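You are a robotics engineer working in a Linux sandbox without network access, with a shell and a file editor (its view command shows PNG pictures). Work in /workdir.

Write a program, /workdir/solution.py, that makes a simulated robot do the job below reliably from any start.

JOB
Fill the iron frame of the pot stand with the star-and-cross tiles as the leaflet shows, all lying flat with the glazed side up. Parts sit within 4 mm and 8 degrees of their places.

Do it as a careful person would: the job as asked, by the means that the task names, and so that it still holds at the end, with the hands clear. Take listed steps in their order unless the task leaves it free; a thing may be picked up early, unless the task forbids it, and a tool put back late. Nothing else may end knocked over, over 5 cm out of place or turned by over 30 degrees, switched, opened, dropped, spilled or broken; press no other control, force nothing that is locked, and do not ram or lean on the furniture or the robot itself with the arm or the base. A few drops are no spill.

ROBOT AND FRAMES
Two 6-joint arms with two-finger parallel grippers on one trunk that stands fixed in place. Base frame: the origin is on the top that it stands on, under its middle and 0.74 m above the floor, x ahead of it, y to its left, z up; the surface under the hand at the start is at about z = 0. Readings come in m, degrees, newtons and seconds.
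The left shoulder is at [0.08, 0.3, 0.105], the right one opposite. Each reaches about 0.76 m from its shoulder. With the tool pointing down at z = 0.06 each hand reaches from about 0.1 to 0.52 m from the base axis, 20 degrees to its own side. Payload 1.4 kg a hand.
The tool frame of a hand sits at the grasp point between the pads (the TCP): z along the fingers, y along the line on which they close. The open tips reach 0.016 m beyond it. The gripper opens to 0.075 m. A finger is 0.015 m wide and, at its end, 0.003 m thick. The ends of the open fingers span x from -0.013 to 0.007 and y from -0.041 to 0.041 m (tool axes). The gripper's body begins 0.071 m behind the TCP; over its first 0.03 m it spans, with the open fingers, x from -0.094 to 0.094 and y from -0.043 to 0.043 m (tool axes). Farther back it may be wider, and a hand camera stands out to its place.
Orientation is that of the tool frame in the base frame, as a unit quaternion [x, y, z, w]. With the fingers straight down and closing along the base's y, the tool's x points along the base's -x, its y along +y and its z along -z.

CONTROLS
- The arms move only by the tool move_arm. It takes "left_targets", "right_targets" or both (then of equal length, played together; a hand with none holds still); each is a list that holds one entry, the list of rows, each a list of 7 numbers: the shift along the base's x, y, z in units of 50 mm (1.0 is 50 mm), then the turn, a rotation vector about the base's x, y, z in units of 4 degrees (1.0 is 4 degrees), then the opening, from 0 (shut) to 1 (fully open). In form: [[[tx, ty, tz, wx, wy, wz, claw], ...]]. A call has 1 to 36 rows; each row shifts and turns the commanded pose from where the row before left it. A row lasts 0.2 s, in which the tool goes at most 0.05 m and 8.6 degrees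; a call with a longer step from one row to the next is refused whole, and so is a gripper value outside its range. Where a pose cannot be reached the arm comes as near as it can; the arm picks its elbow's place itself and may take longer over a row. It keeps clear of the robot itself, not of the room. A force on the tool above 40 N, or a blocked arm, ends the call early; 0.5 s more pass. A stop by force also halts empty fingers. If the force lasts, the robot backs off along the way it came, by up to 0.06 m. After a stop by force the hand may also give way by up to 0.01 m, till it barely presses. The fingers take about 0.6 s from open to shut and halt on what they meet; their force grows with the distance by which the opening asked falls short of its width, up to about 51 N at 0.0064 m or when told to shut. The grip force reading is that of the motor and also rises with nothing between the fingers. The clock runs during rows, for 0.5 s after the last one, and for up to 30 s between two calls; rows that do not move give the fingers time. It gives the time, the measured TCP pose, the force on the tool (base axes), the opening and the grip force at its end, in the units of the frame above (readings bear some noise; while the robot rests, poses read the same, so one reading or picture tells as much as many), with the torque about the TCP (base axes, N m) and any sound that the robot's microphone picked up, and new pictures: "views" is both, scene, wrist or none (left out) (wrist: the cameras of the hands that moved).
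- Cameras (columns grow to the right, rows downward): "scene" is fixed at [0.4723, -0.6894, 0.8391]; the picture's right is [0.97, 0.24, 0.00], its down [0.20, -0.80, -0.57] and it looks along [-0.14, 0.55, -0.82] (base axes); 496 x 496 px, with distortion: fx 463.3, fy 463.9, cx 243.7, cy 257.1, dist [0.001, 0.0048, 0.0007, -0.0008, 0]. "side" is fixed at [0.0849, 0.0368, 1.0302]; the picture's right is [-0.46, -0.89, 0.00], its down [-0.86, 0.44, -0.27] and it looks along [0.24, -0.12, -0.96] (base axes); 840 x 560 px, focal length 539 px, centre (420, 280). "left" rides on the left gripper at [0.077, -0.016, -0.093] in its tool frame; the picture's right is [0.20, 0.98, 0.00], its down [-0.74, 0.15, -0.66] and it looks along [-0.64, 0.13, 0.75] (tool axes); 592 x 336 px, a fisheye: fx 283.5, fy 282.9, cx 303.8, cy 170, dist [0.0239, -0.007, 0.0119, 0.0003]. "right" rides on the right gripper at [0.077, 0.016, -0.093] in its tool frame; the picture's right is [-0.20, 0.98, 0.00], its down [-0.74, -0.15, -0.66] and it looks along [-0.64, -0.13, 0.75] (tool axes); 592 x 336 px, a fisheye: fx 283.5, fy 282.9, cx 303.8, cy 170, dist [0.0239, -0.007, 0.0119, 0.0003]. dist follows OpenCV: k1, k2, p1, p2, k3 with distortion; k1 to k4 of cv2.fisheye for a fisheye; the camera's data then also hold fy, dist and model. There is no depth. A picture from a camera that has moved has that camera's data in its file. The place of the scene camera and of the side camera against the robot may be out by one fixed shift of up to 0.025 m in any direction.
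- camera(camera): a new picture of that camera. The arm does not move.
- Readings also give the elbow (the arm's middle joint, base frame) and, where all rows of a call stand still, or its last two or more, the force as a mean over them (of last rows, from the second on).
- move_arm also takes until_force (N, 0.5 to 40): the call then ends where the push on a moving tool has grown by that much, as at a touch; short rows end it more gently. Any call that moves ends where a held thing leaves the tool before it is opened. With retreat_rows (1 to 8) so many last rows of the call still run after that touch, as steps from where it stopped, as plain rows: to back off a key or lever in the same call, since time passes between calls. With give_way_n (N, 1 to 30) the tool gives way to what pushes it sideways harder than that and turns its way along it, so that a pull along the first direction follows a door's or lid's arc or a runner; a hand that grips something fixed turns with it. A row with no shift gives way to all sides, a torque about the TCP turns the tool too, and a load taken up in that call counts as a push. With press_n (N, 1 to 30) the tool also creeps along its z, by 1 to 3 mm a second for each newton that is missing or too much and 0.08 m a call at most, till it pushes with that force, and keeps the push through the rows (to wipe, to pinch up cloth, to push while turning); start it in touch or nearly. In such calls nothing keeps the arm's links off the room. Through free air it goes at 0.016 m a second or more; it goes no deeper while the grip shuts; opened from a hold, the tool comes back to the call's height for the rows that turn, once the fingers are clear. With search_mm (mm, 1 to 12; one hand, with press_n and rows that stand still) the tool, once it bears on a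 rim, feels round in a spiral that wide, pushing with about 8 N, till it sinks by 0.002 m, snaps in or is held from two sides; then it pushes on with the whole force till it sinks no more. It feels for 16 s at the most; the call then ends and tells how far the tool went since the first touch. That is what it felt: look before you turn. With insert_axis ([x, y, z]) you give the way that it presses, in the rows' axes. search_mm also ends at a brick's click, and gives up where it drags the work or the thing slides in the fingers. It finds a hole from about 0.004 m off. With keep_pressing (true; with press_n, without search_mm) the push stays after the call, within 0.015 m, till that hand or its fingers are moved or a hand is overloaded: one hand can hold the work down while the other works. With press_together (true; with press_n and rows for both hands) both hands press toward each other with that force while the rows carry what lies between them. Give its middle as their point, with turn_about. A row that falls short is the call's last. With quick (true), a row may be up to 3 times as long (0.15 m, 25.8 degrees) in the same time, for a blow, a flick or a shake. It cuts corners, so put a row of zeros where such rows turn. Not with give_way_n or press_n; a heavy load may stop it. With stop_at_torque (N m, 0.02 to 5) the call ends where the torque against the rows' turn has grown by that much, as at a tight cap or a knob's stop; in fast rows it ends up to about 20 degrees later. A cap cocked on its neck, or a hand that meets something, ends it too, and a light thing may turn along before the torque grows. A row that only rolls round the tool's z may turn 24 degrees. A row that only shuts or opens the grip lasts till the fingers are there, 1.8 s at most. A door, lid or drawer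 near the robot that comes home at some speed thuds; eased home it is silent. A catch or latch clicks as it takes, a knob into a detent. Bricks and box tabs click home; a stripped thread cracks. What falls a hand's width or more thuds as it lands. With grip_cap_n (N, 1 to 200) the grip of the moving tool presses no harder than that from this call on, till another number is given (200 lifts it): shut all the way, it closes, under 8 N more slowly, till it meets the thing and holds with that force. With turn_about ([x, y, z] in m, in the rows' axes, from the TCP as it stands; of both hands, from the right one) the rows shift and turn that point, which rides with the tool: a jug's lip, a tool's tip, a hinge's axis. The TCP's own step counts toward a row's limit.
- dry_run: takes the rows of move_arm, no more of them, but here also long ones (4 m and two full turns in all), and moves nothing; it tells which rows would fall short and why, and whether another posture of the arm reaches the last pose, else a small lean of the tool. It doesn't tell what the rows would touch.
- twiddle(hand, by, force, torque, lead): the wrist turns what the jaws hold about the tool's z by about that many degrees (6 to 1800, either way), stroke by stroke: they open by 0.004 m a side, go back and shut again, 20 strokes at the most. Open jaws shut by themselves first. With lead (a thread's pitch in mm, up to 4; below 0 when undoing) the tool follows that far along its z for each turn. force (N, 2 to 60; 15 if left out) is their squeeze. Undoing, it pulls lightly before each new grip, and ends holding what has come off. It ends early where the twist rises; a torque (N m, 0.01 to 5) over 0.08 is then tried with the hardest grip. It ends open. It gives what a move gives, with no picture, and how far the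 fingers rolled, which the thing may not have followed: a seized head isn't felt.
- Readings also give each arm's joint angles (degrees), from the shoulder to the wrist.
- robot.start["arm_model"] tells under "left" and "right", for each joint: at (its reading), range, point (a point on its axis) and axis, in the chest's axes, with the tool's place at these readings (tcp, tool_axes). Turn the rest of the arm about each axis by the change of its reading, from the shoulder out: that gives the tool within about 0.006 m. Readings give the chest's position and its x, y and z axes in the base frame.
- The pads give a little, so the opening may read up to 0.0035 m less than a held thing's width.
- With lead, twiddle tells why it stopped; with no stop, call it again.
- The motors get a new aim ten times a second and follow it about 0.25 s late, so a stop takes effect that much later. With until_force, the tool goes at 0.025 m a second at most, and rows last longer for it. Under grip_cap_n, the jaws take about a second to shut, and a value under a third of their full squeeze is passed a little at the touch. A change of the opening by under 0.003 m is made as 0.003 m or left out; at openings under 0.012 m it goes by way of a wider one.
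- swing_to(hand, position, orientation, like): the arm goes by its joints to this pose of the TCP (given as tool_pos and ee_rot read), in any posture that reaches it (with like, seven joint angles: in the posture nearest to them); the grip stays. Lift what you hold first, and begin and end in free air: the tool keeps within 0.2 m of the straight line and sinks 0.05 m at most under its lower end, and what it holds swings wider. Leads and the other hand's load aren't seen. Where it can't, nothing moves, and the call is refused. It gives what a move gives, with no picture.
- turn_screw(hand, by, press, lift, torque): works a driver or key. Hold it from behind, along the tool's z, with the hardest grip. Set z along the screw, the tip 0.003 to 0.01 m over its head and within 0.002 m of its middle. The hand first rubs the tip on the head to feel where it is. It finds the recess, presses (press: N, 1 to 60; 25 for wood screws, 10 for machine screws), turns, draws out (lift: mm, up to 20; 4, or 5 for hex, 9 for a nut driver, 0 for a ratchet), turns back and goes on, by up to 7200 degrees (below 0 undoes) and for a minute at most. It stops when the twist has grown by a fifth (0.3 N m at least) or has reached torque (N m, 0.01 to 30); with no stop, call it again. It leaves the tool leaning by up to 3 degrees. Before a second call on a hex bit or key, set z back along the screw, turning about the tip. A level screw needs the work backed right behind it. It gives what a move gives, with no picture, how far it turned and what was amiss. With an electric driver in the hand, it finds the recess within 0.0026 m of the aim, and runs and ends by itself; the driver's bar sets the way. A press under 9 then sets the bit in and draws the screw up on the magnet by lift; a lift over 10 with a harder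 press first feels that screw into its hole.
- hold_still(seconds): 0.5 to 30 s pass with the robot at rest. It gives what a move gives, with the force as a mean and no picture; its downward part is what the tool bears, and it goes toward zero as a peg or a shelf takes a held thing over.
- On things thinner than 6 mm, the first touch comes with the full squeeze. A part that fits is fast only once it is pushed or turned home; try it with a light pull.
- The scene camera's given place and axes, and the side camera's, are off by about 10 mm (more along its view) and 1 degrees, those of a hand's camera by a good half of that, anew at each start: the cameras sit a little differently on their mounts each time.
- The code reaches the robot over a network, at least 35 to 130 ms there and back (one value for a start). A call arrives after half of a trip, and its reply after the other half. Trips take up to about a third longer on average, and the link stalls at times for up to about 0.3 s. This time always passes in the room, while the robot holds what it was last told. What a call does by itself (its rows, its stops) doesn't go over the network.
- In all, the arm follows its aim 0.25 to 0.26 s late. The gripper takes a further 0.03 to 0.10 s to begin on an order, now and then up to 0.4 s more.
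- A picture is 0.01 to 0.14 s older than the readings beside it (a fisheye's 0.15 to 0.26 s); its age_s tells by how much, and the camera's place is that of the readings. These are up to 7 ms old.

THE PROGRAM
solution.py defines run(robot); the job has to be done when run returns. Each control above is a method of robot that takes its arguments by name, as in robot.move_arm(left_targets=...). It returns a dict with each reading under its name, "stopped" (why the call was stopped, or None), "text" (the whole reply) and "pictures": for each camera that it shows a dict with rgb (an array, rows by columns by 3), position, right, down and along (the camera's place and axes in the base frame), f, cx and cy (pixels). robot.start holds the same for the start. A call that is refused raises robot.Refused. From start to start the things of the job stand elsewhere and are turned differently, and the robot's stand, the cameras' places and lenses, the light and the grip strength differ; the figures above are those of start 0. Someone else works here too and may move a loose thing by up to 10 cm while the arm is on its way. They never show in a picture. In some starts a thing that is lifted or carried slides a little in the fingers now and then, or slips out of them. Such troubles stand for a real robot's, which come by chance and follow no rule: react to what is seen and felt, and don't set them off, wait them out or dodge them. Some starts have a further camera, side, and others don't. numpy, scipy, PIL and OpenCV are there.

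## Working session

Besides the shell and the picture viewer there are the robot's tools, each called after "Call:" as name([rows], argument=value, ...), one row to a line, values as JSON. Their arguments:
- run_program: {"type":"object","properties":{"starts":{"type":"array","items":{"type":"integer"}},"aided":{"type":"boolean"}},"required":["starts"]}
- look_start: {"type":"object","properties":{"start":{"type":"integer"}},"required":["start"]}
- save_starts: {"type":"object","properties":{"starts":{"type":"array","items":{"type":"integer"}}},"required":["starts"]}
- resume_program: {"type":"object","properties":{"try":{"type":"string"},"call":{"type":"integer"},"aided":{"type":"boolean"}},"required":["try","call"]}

Start 0 reads:
time: 0.0
left_tool_pos: [0.3975, 0.2942, 0.117]
left_ee_rot: [-0.002, 1.0, -0.006, -0.002]
left_ft_force: [-0.8, -0.5, 0.6]
left_ft_torque: [0.02, -0.06, 0.01]
left_gripper_width: 0.075
left_grip_force: 0.0
left_joint angles: [0.6, 24.7, 0.0, 76.2, 79.3, 89.3, 0.7]
left_elbow: [0.19, 0.2991, 0.3451]
right_tool_pos: [0.1799, -0.5295, 0.1246]
right_ee_rot: [0.005, 1.0, 0.004, -0.008]
right_ft_force: [0.1, 0.0, 0.6]
right_ft_torque: [0.0, 0.0, -0.02]
right_gripper_width: 0.075
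right_grip_force: 0.1
right_joint angles: [-54.2, 3.0, 0.0, 101.8, 76.1, 90.5, -53.6]
right_elbow: [0.0799, -0.327, 0.369]
chest position: [-0.0, -0.0, 0.105]
chest axes: [[1.0, 0.0, 0.0], [0.0, 1.0, 0.0], [0.0, 0.0, 1.0]]
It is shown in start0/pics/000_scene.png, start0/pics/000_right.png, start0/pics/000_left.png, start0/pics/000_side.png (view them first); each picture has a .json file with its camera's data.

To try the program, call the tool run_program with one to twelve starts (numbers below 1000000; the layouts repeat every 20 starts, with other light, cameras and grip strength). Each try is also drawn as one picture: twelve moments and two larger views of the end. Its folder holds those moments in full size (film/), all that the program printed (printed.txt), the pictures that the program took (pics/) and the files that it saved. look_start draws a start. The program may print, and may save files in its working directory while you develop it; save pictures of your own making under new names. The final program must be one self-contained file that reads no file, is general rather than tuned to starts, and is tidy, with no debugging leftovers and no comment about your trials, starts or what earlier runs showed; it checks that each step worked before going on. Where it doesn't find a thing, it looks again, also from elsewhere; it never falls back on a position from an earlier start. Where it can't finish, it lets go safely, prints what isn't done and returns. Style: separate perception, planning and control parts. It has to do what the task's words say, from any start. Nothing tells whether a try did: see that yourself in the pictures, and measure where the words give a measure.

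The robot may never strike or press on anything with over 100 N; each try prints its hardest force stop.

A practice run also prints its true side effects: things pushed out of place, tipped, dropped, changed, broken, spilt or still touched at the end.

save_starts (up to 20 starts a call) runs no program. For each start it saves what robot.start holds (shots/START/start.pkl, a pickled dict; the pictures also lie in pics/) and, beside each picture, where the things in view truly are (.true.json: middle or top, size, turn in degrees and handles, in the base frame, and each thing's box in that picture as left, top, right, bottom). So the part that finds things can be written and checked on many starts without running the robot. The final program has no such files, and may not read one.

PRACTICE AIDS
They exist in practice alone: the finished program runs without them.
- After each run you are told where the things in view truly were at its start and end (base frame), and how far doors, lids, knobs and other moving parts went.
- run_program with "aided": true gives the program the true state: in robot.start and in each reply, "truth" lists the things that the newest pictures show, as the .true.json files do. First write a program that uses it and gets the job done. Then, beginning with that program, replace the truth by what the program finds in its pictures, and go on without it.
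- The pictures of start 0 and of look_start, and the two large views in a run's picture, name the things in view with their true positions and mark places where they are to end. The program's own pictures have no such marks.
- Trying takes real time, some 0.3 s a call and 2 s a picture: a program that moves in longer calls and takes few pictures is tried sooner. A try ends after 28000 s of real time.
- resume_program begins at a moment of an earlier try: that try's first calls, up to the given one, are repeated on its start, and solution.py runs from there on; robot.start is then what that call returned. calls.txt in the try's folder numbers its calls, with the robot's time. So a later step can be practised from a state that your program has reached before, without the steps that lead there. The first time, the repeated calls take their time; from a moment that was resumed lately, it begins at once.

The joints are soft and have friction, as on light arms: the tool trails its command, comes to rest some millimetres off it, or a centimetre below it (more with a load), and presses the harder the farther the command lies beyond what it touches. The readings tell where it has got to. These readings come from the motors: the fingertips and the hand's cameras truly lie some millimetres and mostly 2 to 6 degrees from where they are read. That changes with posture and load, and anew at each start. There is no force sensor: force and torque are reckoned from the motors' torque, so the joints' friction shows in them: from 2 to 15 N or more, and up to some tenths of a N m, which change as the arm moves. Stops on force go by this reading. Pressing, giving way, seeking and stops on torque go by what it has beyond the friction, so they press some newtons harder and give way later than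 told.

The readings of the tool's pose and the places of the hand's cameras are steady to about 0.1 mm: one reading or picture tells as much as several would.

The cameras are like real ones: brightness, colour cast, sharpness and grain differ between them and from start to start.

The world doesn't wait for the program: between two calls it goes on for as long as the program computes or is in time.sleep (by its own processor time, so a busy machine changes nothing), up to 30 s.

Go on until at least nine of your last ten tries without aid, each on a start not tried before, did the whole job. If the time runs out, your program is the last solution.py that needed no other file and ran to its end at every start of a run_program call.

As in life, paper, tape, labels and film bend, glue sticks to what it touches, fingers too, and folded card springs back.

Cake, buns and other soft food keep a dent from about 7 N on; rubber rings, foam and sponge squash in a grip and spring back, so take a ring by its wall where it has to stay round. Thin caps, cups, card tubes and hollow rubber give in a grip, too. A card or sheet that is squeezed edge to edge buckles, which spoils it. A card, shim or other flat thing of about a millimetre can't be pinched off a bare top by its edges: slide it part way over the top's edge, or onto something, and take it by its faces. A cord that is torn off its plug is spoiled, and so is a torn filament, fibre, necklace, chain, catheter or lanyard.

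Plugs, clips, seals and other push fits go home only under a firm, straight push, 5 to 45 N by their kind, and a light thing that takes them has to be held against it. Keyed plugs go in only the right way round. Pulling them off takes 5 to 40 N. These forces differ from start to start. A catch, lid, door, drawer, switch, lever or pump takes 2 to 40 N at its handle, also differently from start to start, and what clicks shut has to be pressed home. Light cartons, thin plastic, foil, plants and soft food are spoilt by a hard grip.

```bash
cd /workdir; ls -laR . | head -50; nproc; free -g; python3 -c "import numpy, scipy, cv2, PIL; print(numpy.__version__, scipy.__version__, cv2.__version__, PIL.__version__)"; python3 --version
```

```text
.:
total 16
drwxr-xr-x  4 agent agent 4096 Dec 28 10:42 .
drwxr-xr-x 22 root  root  4096 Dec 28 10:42 ..
drwxr-xr-x  2 agent agent 4096 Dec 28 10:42 pics
drwxr-xr-x  3 agent agent 4096 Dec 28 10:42 start0

./pics:
total 8
drwxr-xr-x 2 agent agent 4096 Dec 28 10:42 .
drwxr-xr-x 4 agent agent 4096 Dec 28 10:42 ..

./start0:
total 12
drwxr-xr-x 3 agent agent 4096 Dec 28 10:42 .
drwxr-xr-x 4 agent agent 4096 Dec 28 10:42 ..
drwxr-xr-x 2 agent agent 4096 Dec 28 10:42 pics

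./start0/pics:
total 1856
drwxr-xr-x 2 agent agent   4096 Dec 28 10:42 .
drwxr-xr-x 3 agent agent   4096 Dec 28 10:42 ..
-rw-r--r-- 1 agent agent    271 Jan  1  1970 000_left.json
-rw-r--r-- 1 agent agent 322600 Jan  1  1970 000_left.png
-rw-r--r-- 1 agent agent    275 Jan  1  1970 000_right.json
-rw-r--r-- 1 agent agent 317090 Jan  1  1970 000_right.png
-rw-r--r-- 1 agent agent    274 Jan  1  1970 000_scene.json
-rw-r--r-- 1 agent agent 409357 Jan  1  1970 000_scene.png
-rw-r--r-- 1 agent agent    198 Jan  1  1970 000_side.json
-rw-r--r-- 1 agent agent 820961 Jan  1  1970 000_side.png
2
               total        used        free      shared  buff/cache   available
Mem:               3           0           3           0           0           3
Swap:              0           0           0
2.3.5 1.16.1 4.12.0 12.3.0
Python 3.13.15
```

View /workdir/start0/pics/000_scene.png

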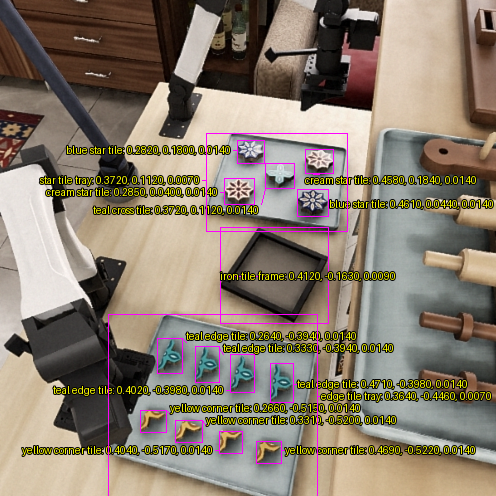

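View /workdir/start0/pics/000_side.png

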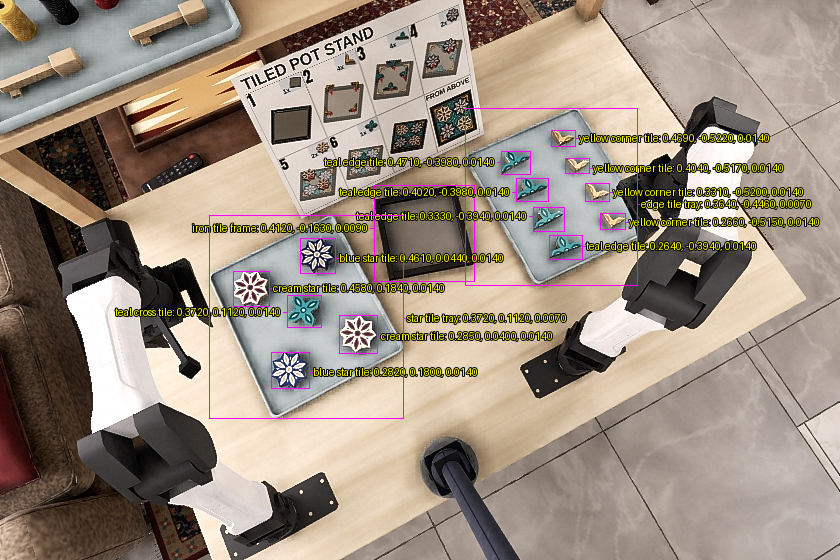

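View /workdir/start0/pics/000_left.png

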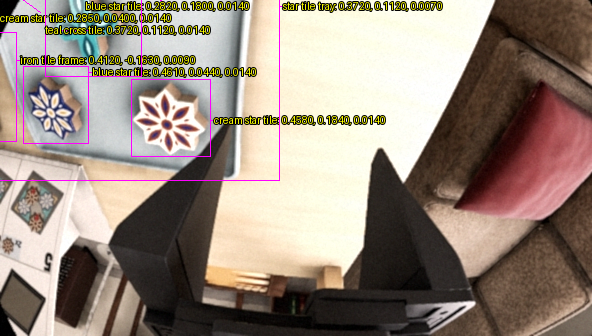

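View /workdir/start0/pics/000_right.png

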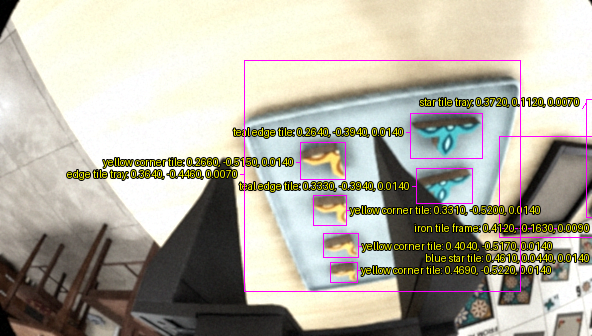

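Call:
save_starts(starts=[0,1,2,3,4,5,6,7,8,9,10,11,12,13,14,15,16,17,18,19])

```text
shots/0: start.pkl, pics/000_scene.true.json, pics/000_right.true.json, pics/000_left.true.json, pics/000_side.true.json
shots/1: start.pkl, pics/000_scene.true.json, pics/000_right.true.json, pics/000_left.true.json, pics/000_side.true.json
shots/2: start.pkl, pics/000_scene.true.json, pics/000_right.true.json, pics/000_left.true.json, pics/000_side.true.json
shots/3: start.pkl, pics/000_scene.true.json, pics/000_right.true.json, pics/000_left.true.json, pics/000_side.true.json
shots/4: start.pkl, pics/000_scene.true.json, pics/000_right.true.json, pics/000_left.true.json, pics/000_side.true.json
shots/5: start.pkl, pics/000_scene.true.json, pics/000_right.true.json, pics/000_left.true.json, pics/000_side.true.json
shots/6: start.pkl, pics/000_scene.true.json, pics/000_right.true.json, pics/000_left.true.json, pics/000_side.true.json
shots/7: start.pkl, pics/000_scene.true.json, pics/000_right.true.json, pics/000_left.true.json, pics/000_side.true.json
shots/8: start.pkl, pics/000_scene.true.json, pics/000_right.true.json, pics/000_left.true.json, pics/000_side.true.json
shots/9: start.pkl, pics/000_scene.true.json, pics/000_right.true.json, pics/000_left.true.json, pics/000_side.true.json
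shots/10: start.pkl, pics/000_scene.true.json, pics/000_right.true.json, pics/000_left.true.json, pics/000_side.true.json
shots/11: start.pkl, pics/000_scene.true.json, pics/000_right.true.json, pics/000_left.true.json, pics/000_side.true.json
shots/12: start.pkl, pics/000_scene.true.json, pics/000_right.true.json, pics/000_left.true.json, pics/000_side.true.json
shots/13: start.pkl, pics/000_scene.true.json, pics/000_right.true.json, pics/000_left.true.json, pics/000_side.true.json
shots/14: start.pkl, pics/000_scene.true.json, pics/000_right.true.json, pics/000_left.true.json, pics/000_side.true.json
shots/15: start.pkl, pics/000_scene.true.json, pics/000_right.true.json, pics/000_left.true.json, pics/000_side.true.json
shots/16: start.pkl, pics/000_scene.true.json, pics/000_right.true.json, pics/000_left.true.json, pics/000_side.true.json
shots/17: start.pkl, pics/000_scene.true.json, pics/000_right.true.json, pics/000_left.true.json, pics/000_side.true.json
shots/18: start.pkl, pics/000_scene.true.json, pics/000_right.true.json, pics/000_left.true.json, pics/000_side.true.json
shots/19: start.pkl, pics/000_scene.true.json, pics/000_right.true.json, pics/000_left.true.json, pics/000_side.true.json
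```

```bash
cd /workdir; for f in start0/pics/*.json; do echo $f; cat $f; echo; done
```

```text
start0/pics/000_left.json
{"position": [0.32, 0.2784, 0.2107], "right": [-0.2052, 0.9787, -0.0103], "down": [0.742, 0.1625, 0.6504], "along": [0.6381, 0.1258, -0.7596], "f": 283.5, "cx": 303.8, "cy": 170.0, "fy": 282.9, "dist": [0.0239, -0.007, 0.0119, 0.0003], "model": "fisheye", "age_s": 0.209}
start0/pics/000_right.json
{"position": [0.1035, -0.5128, 0.2191], "right": [0.2139, 0.9768, 0.0024], "down": [0.7488, -0.1655, 0.6419], "along": [0.6275, -0.1355, -0.7668], "f": 283.5, "cx": 303.8, "cy": 170.0, "fy": 282.9, "dist": [0.0239, -0.007, 0.0119, 0.0003], "model": "fisheye", "age_s": 0.178}
start0/pics/000_scene.json
{"position": [0.4723, -0.6894, 0.8391], "right": [0.9714, 0.2373, 0.0], "down": [0.1951, -0.7987, -0.5692], "along": [-0.135, 0.5529, -0.8222], "f": 463.3, "cx": 243.7, "cy": 257.1, "fy": 463.9, "dist": [0.001, 0.0048, 0.0007, -0.0008, 0], "model": "radial", "age_s": 0.041}
start0/pics/000_side.json
{"position": [0.0849, 0.0368, 1.0302], "right": [-0.4558, -0.8901, 0.0], "down": [-0.8578, 0.4393, -0.2669], "along": [0.2376, -0.1217, -0.9637], "f": 539.3, "cx": 420.0, "cy": 280.0, "age_s": 0.03}
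```

```bash
cd /workdir; cat shots/0/pics/000_side.true.json; echo; python3 -c "
import pickle
s=pickle.load(open('shots/0/start.pkl','rb'))
for k,v in s.items():
    if k=='pictures':
        for c,p in v.items(): print(c,{a:(b.shape if a=='rgb' else b) for a,b in p.items()})
    else: print(k,':',v)
"; ls shots/0/pics
```

```text
{"time_s": 0.0, "things": [{"name": "iron tile frame", "centre": [0.412, -0.163, 0.009], "size": [0.169, 0.169, 0.018], "yaw": -106.0, "tilt": 0, "foot_top_z": [0.0, 0.018], "box": [374, 185, 474, 281]}, {"name": "teal edge tile", "centre": [0.264, -0.394, 0.014], "size": [0.069, 0.035, 0.016], "yaw": -96.0, "tilt": 0, "foot_top_z": [0.006, 0.022], "box": [549, 235, 582, 259]}, {"name": "yellow corner tile", "centre": [0.331, -0.52, 0.014], "size": [0.034, 0.034, 0.016], "yaw": -98.0, "tilt": 0, "foot_top_z": [0.006, 0.022], "box": [585, 183, 609, 201]}, {"name": "cream star tile", "centre": [0.458, 0.184, 0.014], "size": [0.07, 0.07, 0.016], "yaw": -91.0, "tilt": 0, "foot_top_z": [0.006, 0.022], "box": [233, 271, 269, 306]}, {"name": "teal edge tile", "centre": [0.333, -0.394, 0.014], "size": [0.069, 0.035, 0.016], "yaw": -89.0, "tilt": 0, "foot_top_z": [0.006, 0.022], "box": [533, 207, 564, 231]}, {"name": "yellow corner tile", "centre": [0.404, -0.517, 0.014], "size": [0.034, 0.034, 0.016], "yaw": -83.0, "tilt": 0, "foot_top_z": [0.006, 0.022], "box": [565, 158, 589, 173]}, {"name": "yellow corner tile", "centre": [0.469, -0.522, 0.014], "size": [0.034, 0.034, 0.016], "yaw": -92.0, "tilt": 0, "foot_top_z": [0.006, 0.022], "box": [551, 130, 575, 146]}, {"name": "teal edge tile", "centre": [0.402, -0.398, 0.014], "size": [0.069, 0.035, 0.016], "yaw": -94.0, "tilt": 0, "foot_top_z": [0.006, 0.022], "box": [516, 178, 548, 201]}, {"name": "blue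 star tile", "centre": [0.461, 0.044, 0.014], "size": [0.07, 0.07, 0.016], "yaw": -84.0, "tilt": 0, "foot_top_z": [0.006, 0.022], "box": [300, 238, 335, 273]}, {"name": "blue star tile", "centre": [0.282, 0.18, 0.014], "size": [0.07, 0.07, 0.016], "yaw": -98.0, "tilt": 0, "foot_top_z": [0.006, 0.022], "box": [271, 352, 309, 388]}, {"name": "teal edge tile", "centre": [0.471, -0.398, 0.014], "size": [0.069, 0.035, 0.016], "yaw": -87.0, "tilt": 0, "foot_top_z": [0.006, 0.022], "box": [501, 151, 530, 174]}, {"name": "cream star tile", "centre": [0.285, 0.04, 0.014], "size": [0.07, 0.07, 0.016], "yaw": -77.0, "tilt": 0, "foot_top_z": [0.006, 0.022], "box": [339, 315, 377, 353]}, {"name": "yellow corner tile", "centre": [0.266, -0.515, 0.014], "size": [0.034, 0.034, 0.016], "yaw": -88.0, "tilt": 0, "foot_top_z": [0.006, 0.022], "box": [600, 213, 625, 229]}, {"name": "teal cross tile", "centre": [0.372, 0.112, 0.014], "size": [0.07, 0.07, 0.016], "yaw": -84.0, "tilt": 0, "foot_top_z": [0.006, 0.022], "box": [287, 295, 321, 327]}, {"name": "star tile tray", "centre": [0.372, 0.112, 0.007], "size": [0.27, 0.31, 0.014], "yaw": -89.0, "tilt": 0, "foot_top_z": [0.0, 0.014], "box": [209, 215, 403, 418]}, {"name": "edge tile tray", "centre": [0.364, -0.446, 0.007], "size": [0.27, 0.31, 0.014], "yaw": -92.0, "tilt": 0, "foot_top_z": [0.0, 0.014], "box": [465, 108, 637, 285]}]}
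stopped : None
text : time: 0.0
left_tool_pos: [0.3975, 0.2942, 0.117]
left_ee_rot: [-0.002, 1.0, -0.006, -0.002]
left_ft_force: [-0.8, -0.5, 0.6]
left_ft_torque: [0.02, -0.06, 0.01]
left_gripper_width: 0.075
left_grip_force: 0.0
left_joint angles: [0.6, 24.7, 0.0, 76.2, 79.3, 89.3, 0.7]
left_elbow: [0.19, 0.2991, 0.3451]
right_tool_pos: [0.1799, -0.5295, 0.1246]
right_ee_rot: [0.005, 1.0, 0.004, -0.008]
right_ft_force: [0.1, 0.0, 0.6]
right_ft_torque: [0.0, 0.0, -0.02]
right_gripper_width: 0.075
right_grip_force: 0.1
right_joint angles: [-54.2, 3.0, 0.0, 101.8, 76.1, 90.5, -53.6]
right_elbow: [0.0799, -0.327, 0.369]
chest position: [-0.0, -0.0, 0.105]
chest axes: [[1.0, 0.0, 0.0], [0.0, 1.0, 0.0], [0.0, 0.0, 1.0]]
time : 0.0
left_tool_pos : [0.3975, 0.2942, 0.117]
left_ee_rot : [-0.002, 1.0, -0.006, -0.002]
left_ft_force : [-0.8, -0.5, 0.6]
left_ft_torque : [0.02, -0.06, 0.01]
left_gripper_width : 0.075
left_grip_force : 0.0
left_joint angles : [0.6, 24.7, 0.0, 76.2, 79.3, 89.3, 0.7]
left_elbow : [0.19, 0.2991, 0.3451]
right_tool_pos : [0.1799, -0.5295, 0.1246]
right_ee_rot : [0.005, 1.0, 0.004, -0.008]
right_ft_force : [0.1, 0.0, 0.6]
right_ft_torque : [0.0, 0.0, -0.02]
right_gripper_width : 0.075
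right_grip_force : 0.1
right_joint angles : [-54.2, 3.0, 0.0, 101.8, 76.1, 90.5, -53.6]
right_elbow : [0.0799, -0.327, 0.369]
chest position : [-0.0, -0.0, 0.105]
chest axes : [[1.0, 0.0, 0.0], [0.0, 1.0, 0.0], [0.0, 0.0, 1.0]]
scene {'position': array([ 0.4723, -0.6894,  0.8391]), 'right': array([0.9714, 0.2373, 0.    ]), 'down': array([ 0.1951, -0.7987, -0.5692]), 'along': array([-0.135 ,  0.5529, -0.8222]), 'f': 463.3, 'cx': 243.7, 'cy': 257.1, 'fy': 463.9, 'dist': array([ 0.001 ,  0.0048,  0.0007, -0.0008,  0.    ]), 'model': 'radial', 'age_s': 0.041, 'rgb': (496, 496, 3)}
right {'position': array([ 0.1035, -0.5128,  0.2191]), 'right': array([0.2139, 0.9768, 0.0024]), 'down': array([ 0.7488, -0.1655,  0.6419]), 'along': array([ 0.6275, -0.1355, -0.7668]), 'f': 283.5, 'cx': 303.8, 'cy': 170.0, 'fy': 282.9, 'dist': array([ 0.0239, -0.007 ,  0.0119,  0.0003]), 'model': 'fisheye', 'age_s': 0.178, 'rgb': (336, 592, 3)}
left {'position': array([0.32  , 0.2784, 0.2107]), 'right': array([-0.2052,  0.9787, -0.0103]), 'down': array([0.742 , 0.1625, 0.6504]), 'along': array([ 0.6381,  0.1258, -0.7596]), 'f': 283.5, 'cx': 303.8, 'cy': 170.0, 'fy': 282.9, 'dist': array([ 0.0239, -0.007 ,  0.0119,  0.0003]), 'model': 'fisheye', 'age_s': 0.209, 'rgb': (336, 592, 3)}
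side {'position': array([0.0849, 0.0368, 1.0302]), 'right': array([-0.4558, -0.8901,  0.    ]), 'down': array([-0.8578,  0.4393, -0.2669]), 'along': array([ 0.2376, -0.1217, -0.9637]), 'f': 539.3, 'cx': 420.0, 'cy': 280.0, 'age_s': 0.03, 'rgb': (560, 840, 3)}
arm_model : {'left': {'at': [0.56, 24.74, 0.0, 76.18, 79.28, 89.33, 0.72], 'range': [[-148.0, 173.0], [-88.0, 118.0], [0.0, 0.0], [2.0, 175.0], [-88.0, 88.0], [2.0, 178.0], [-118.0, 118.0]], 'point': [[0.06, 0.3, -0.0409], [0.08, 0.2998, 0.0], [0.08, 0.2998, 0.0], [0.1905, 0.2987, 0.2398], [0.4424, 0.2962, 0.2523], [0.4816, 0.2959, 0.1781], [0.442, 0.2959, 0.143]], 'axis': [[0.0, 0.0, -1.0], [0.0098, 1.0, 0.0], [0.0, 0.0, 0.0], [0.0098, 1.0, 0.0], [0.0098, 1.0, 0.0], [0.9999, -0.0098, -0.0036], [0.0038, 0.0117, 0.9999]], 'slides': [False, False, False, False, False, False, False], 'tcp': [0.3975, 0.2942, 0.0121], 'tool_axes': [[-1.0, -0.0028, 0.0038], [-0.0029, 0.9999, -0.0117], [-0.0038, -0.0117, -0.9999]]}, 'right': {'at': [-54.2, 2.97, 0.0, 101.81, 76.07, 90.55, -53.57], 'range': [[-148.0, 173.0], [-88.0, 118.0], [0.0, 0.0], [2.0, 175.0], [-88.0, 88.0], [2.0, 178.0], [-118.0, 118.0]], 'point': [[0.06, -0.3, -0.0409], [0.0717, -0.3162, 0.0], [0.0717, -0.3162, 0.0], [0.0797, -0.3273, 0.2637], [0.2273, -0.5318, 0.2592], [0.2497, -0.563, 0.1846], [0.226, -0.5307, 0.1499]], 'axis': [[0.0, 0.0, 1.0], [0.811, 0.585, 0.0], [0.0, 0.0, 0.0], [0.811, 0.585, 0.0], [0.811, 0.585, 0.0], [-0.585, 0.8109, 0.015], [-0.0165, 0.0066, -0.9998]], 'slides': [False, False, False, False, False, False, False], 'tcp': [0.1799, -0.5294, 0.0196], 'tool_axes': [[-0.9998, 0.0107, 0.0166], [0.0108, 0.9999, 0.0064], [-0.0165, 0.0066, -0.9998]]}}
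000_left.json
000_left.png
000_left.true.json
000_right.json
000_right.png
000_right.true.json
000_scene.json
000_scene.png
000_scene.true.json
000_side.json
000_side.png
000_side.true.json
```

View /workdir/shots/0/pics/000_side.png

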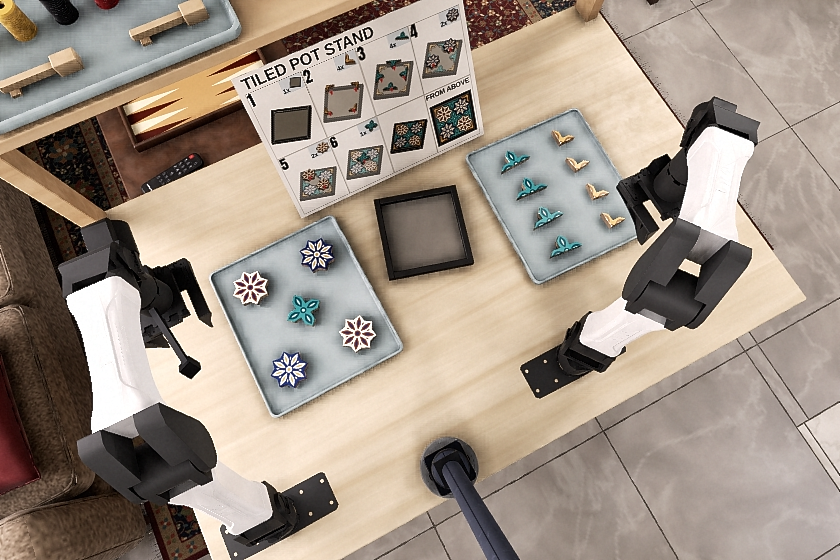

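```bash
cd /workdir; mkdir -p v; cat > mont.py <<'E'
import cv2, numpy as np, sys
def mont(ims, cols, scale=1.0, labels=None):
    ims=[cv2.resize(i,None,fx=scale,fy=scale,interpolation=cv2.INTER_AREA if scale<1 else cv2.INTER_CUBIC) for i in ims]
    h=max(i.shape[0] for i in ims); w=max(i.shape[1] for i in ims)
    rows=(len(ims)+cols-1)//cols
    out=np.zeros((rows*h,cols*w,3),np.uint8)
    for k,i in enumerate(ims):
        i=i.copy()
        if i.ndim==2: i=cv2.cvtColor(i,cv2.COLOR_GRAY2BGR)
        if labels: cv2.putText(i,str(labels[k]),(4,16),0,0.55,(0,0,255),2)
        out[k//cols*h:k//cols*h+i.shape[0],k%cols*w:k%cols*w+i.shape[1]]=i
    return out
E
python3 -c "
from mont import *
im=cv2.imread('shots/0/pics/000_side.png')
cv2.imwrite('v/leaf0.png',cv2.resize(im[0:225,225:495],None,fx=5,fy=5,interpolation=cv2.INTER_CUBIC))
ims=[cv2.imread(f'shots/{s}/pics/000_side.png') for s in range(20)]
cv2.imwrite('v/sides_a.png',mont(ims[:10],3,0.72,list(range(10))))
cv2.imwrite('v/sides_b.png',mont(ims[10:],3,0.72,list(range(10,20))))
ims=[cv2.imread(f'shots/{s}/pics/000_scene.png') for s in range(20)]
cv2.imwrite('v/scenes.png',mont(ims,5,0.75,list(range(20))))
"
```

```text
(no output)
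```

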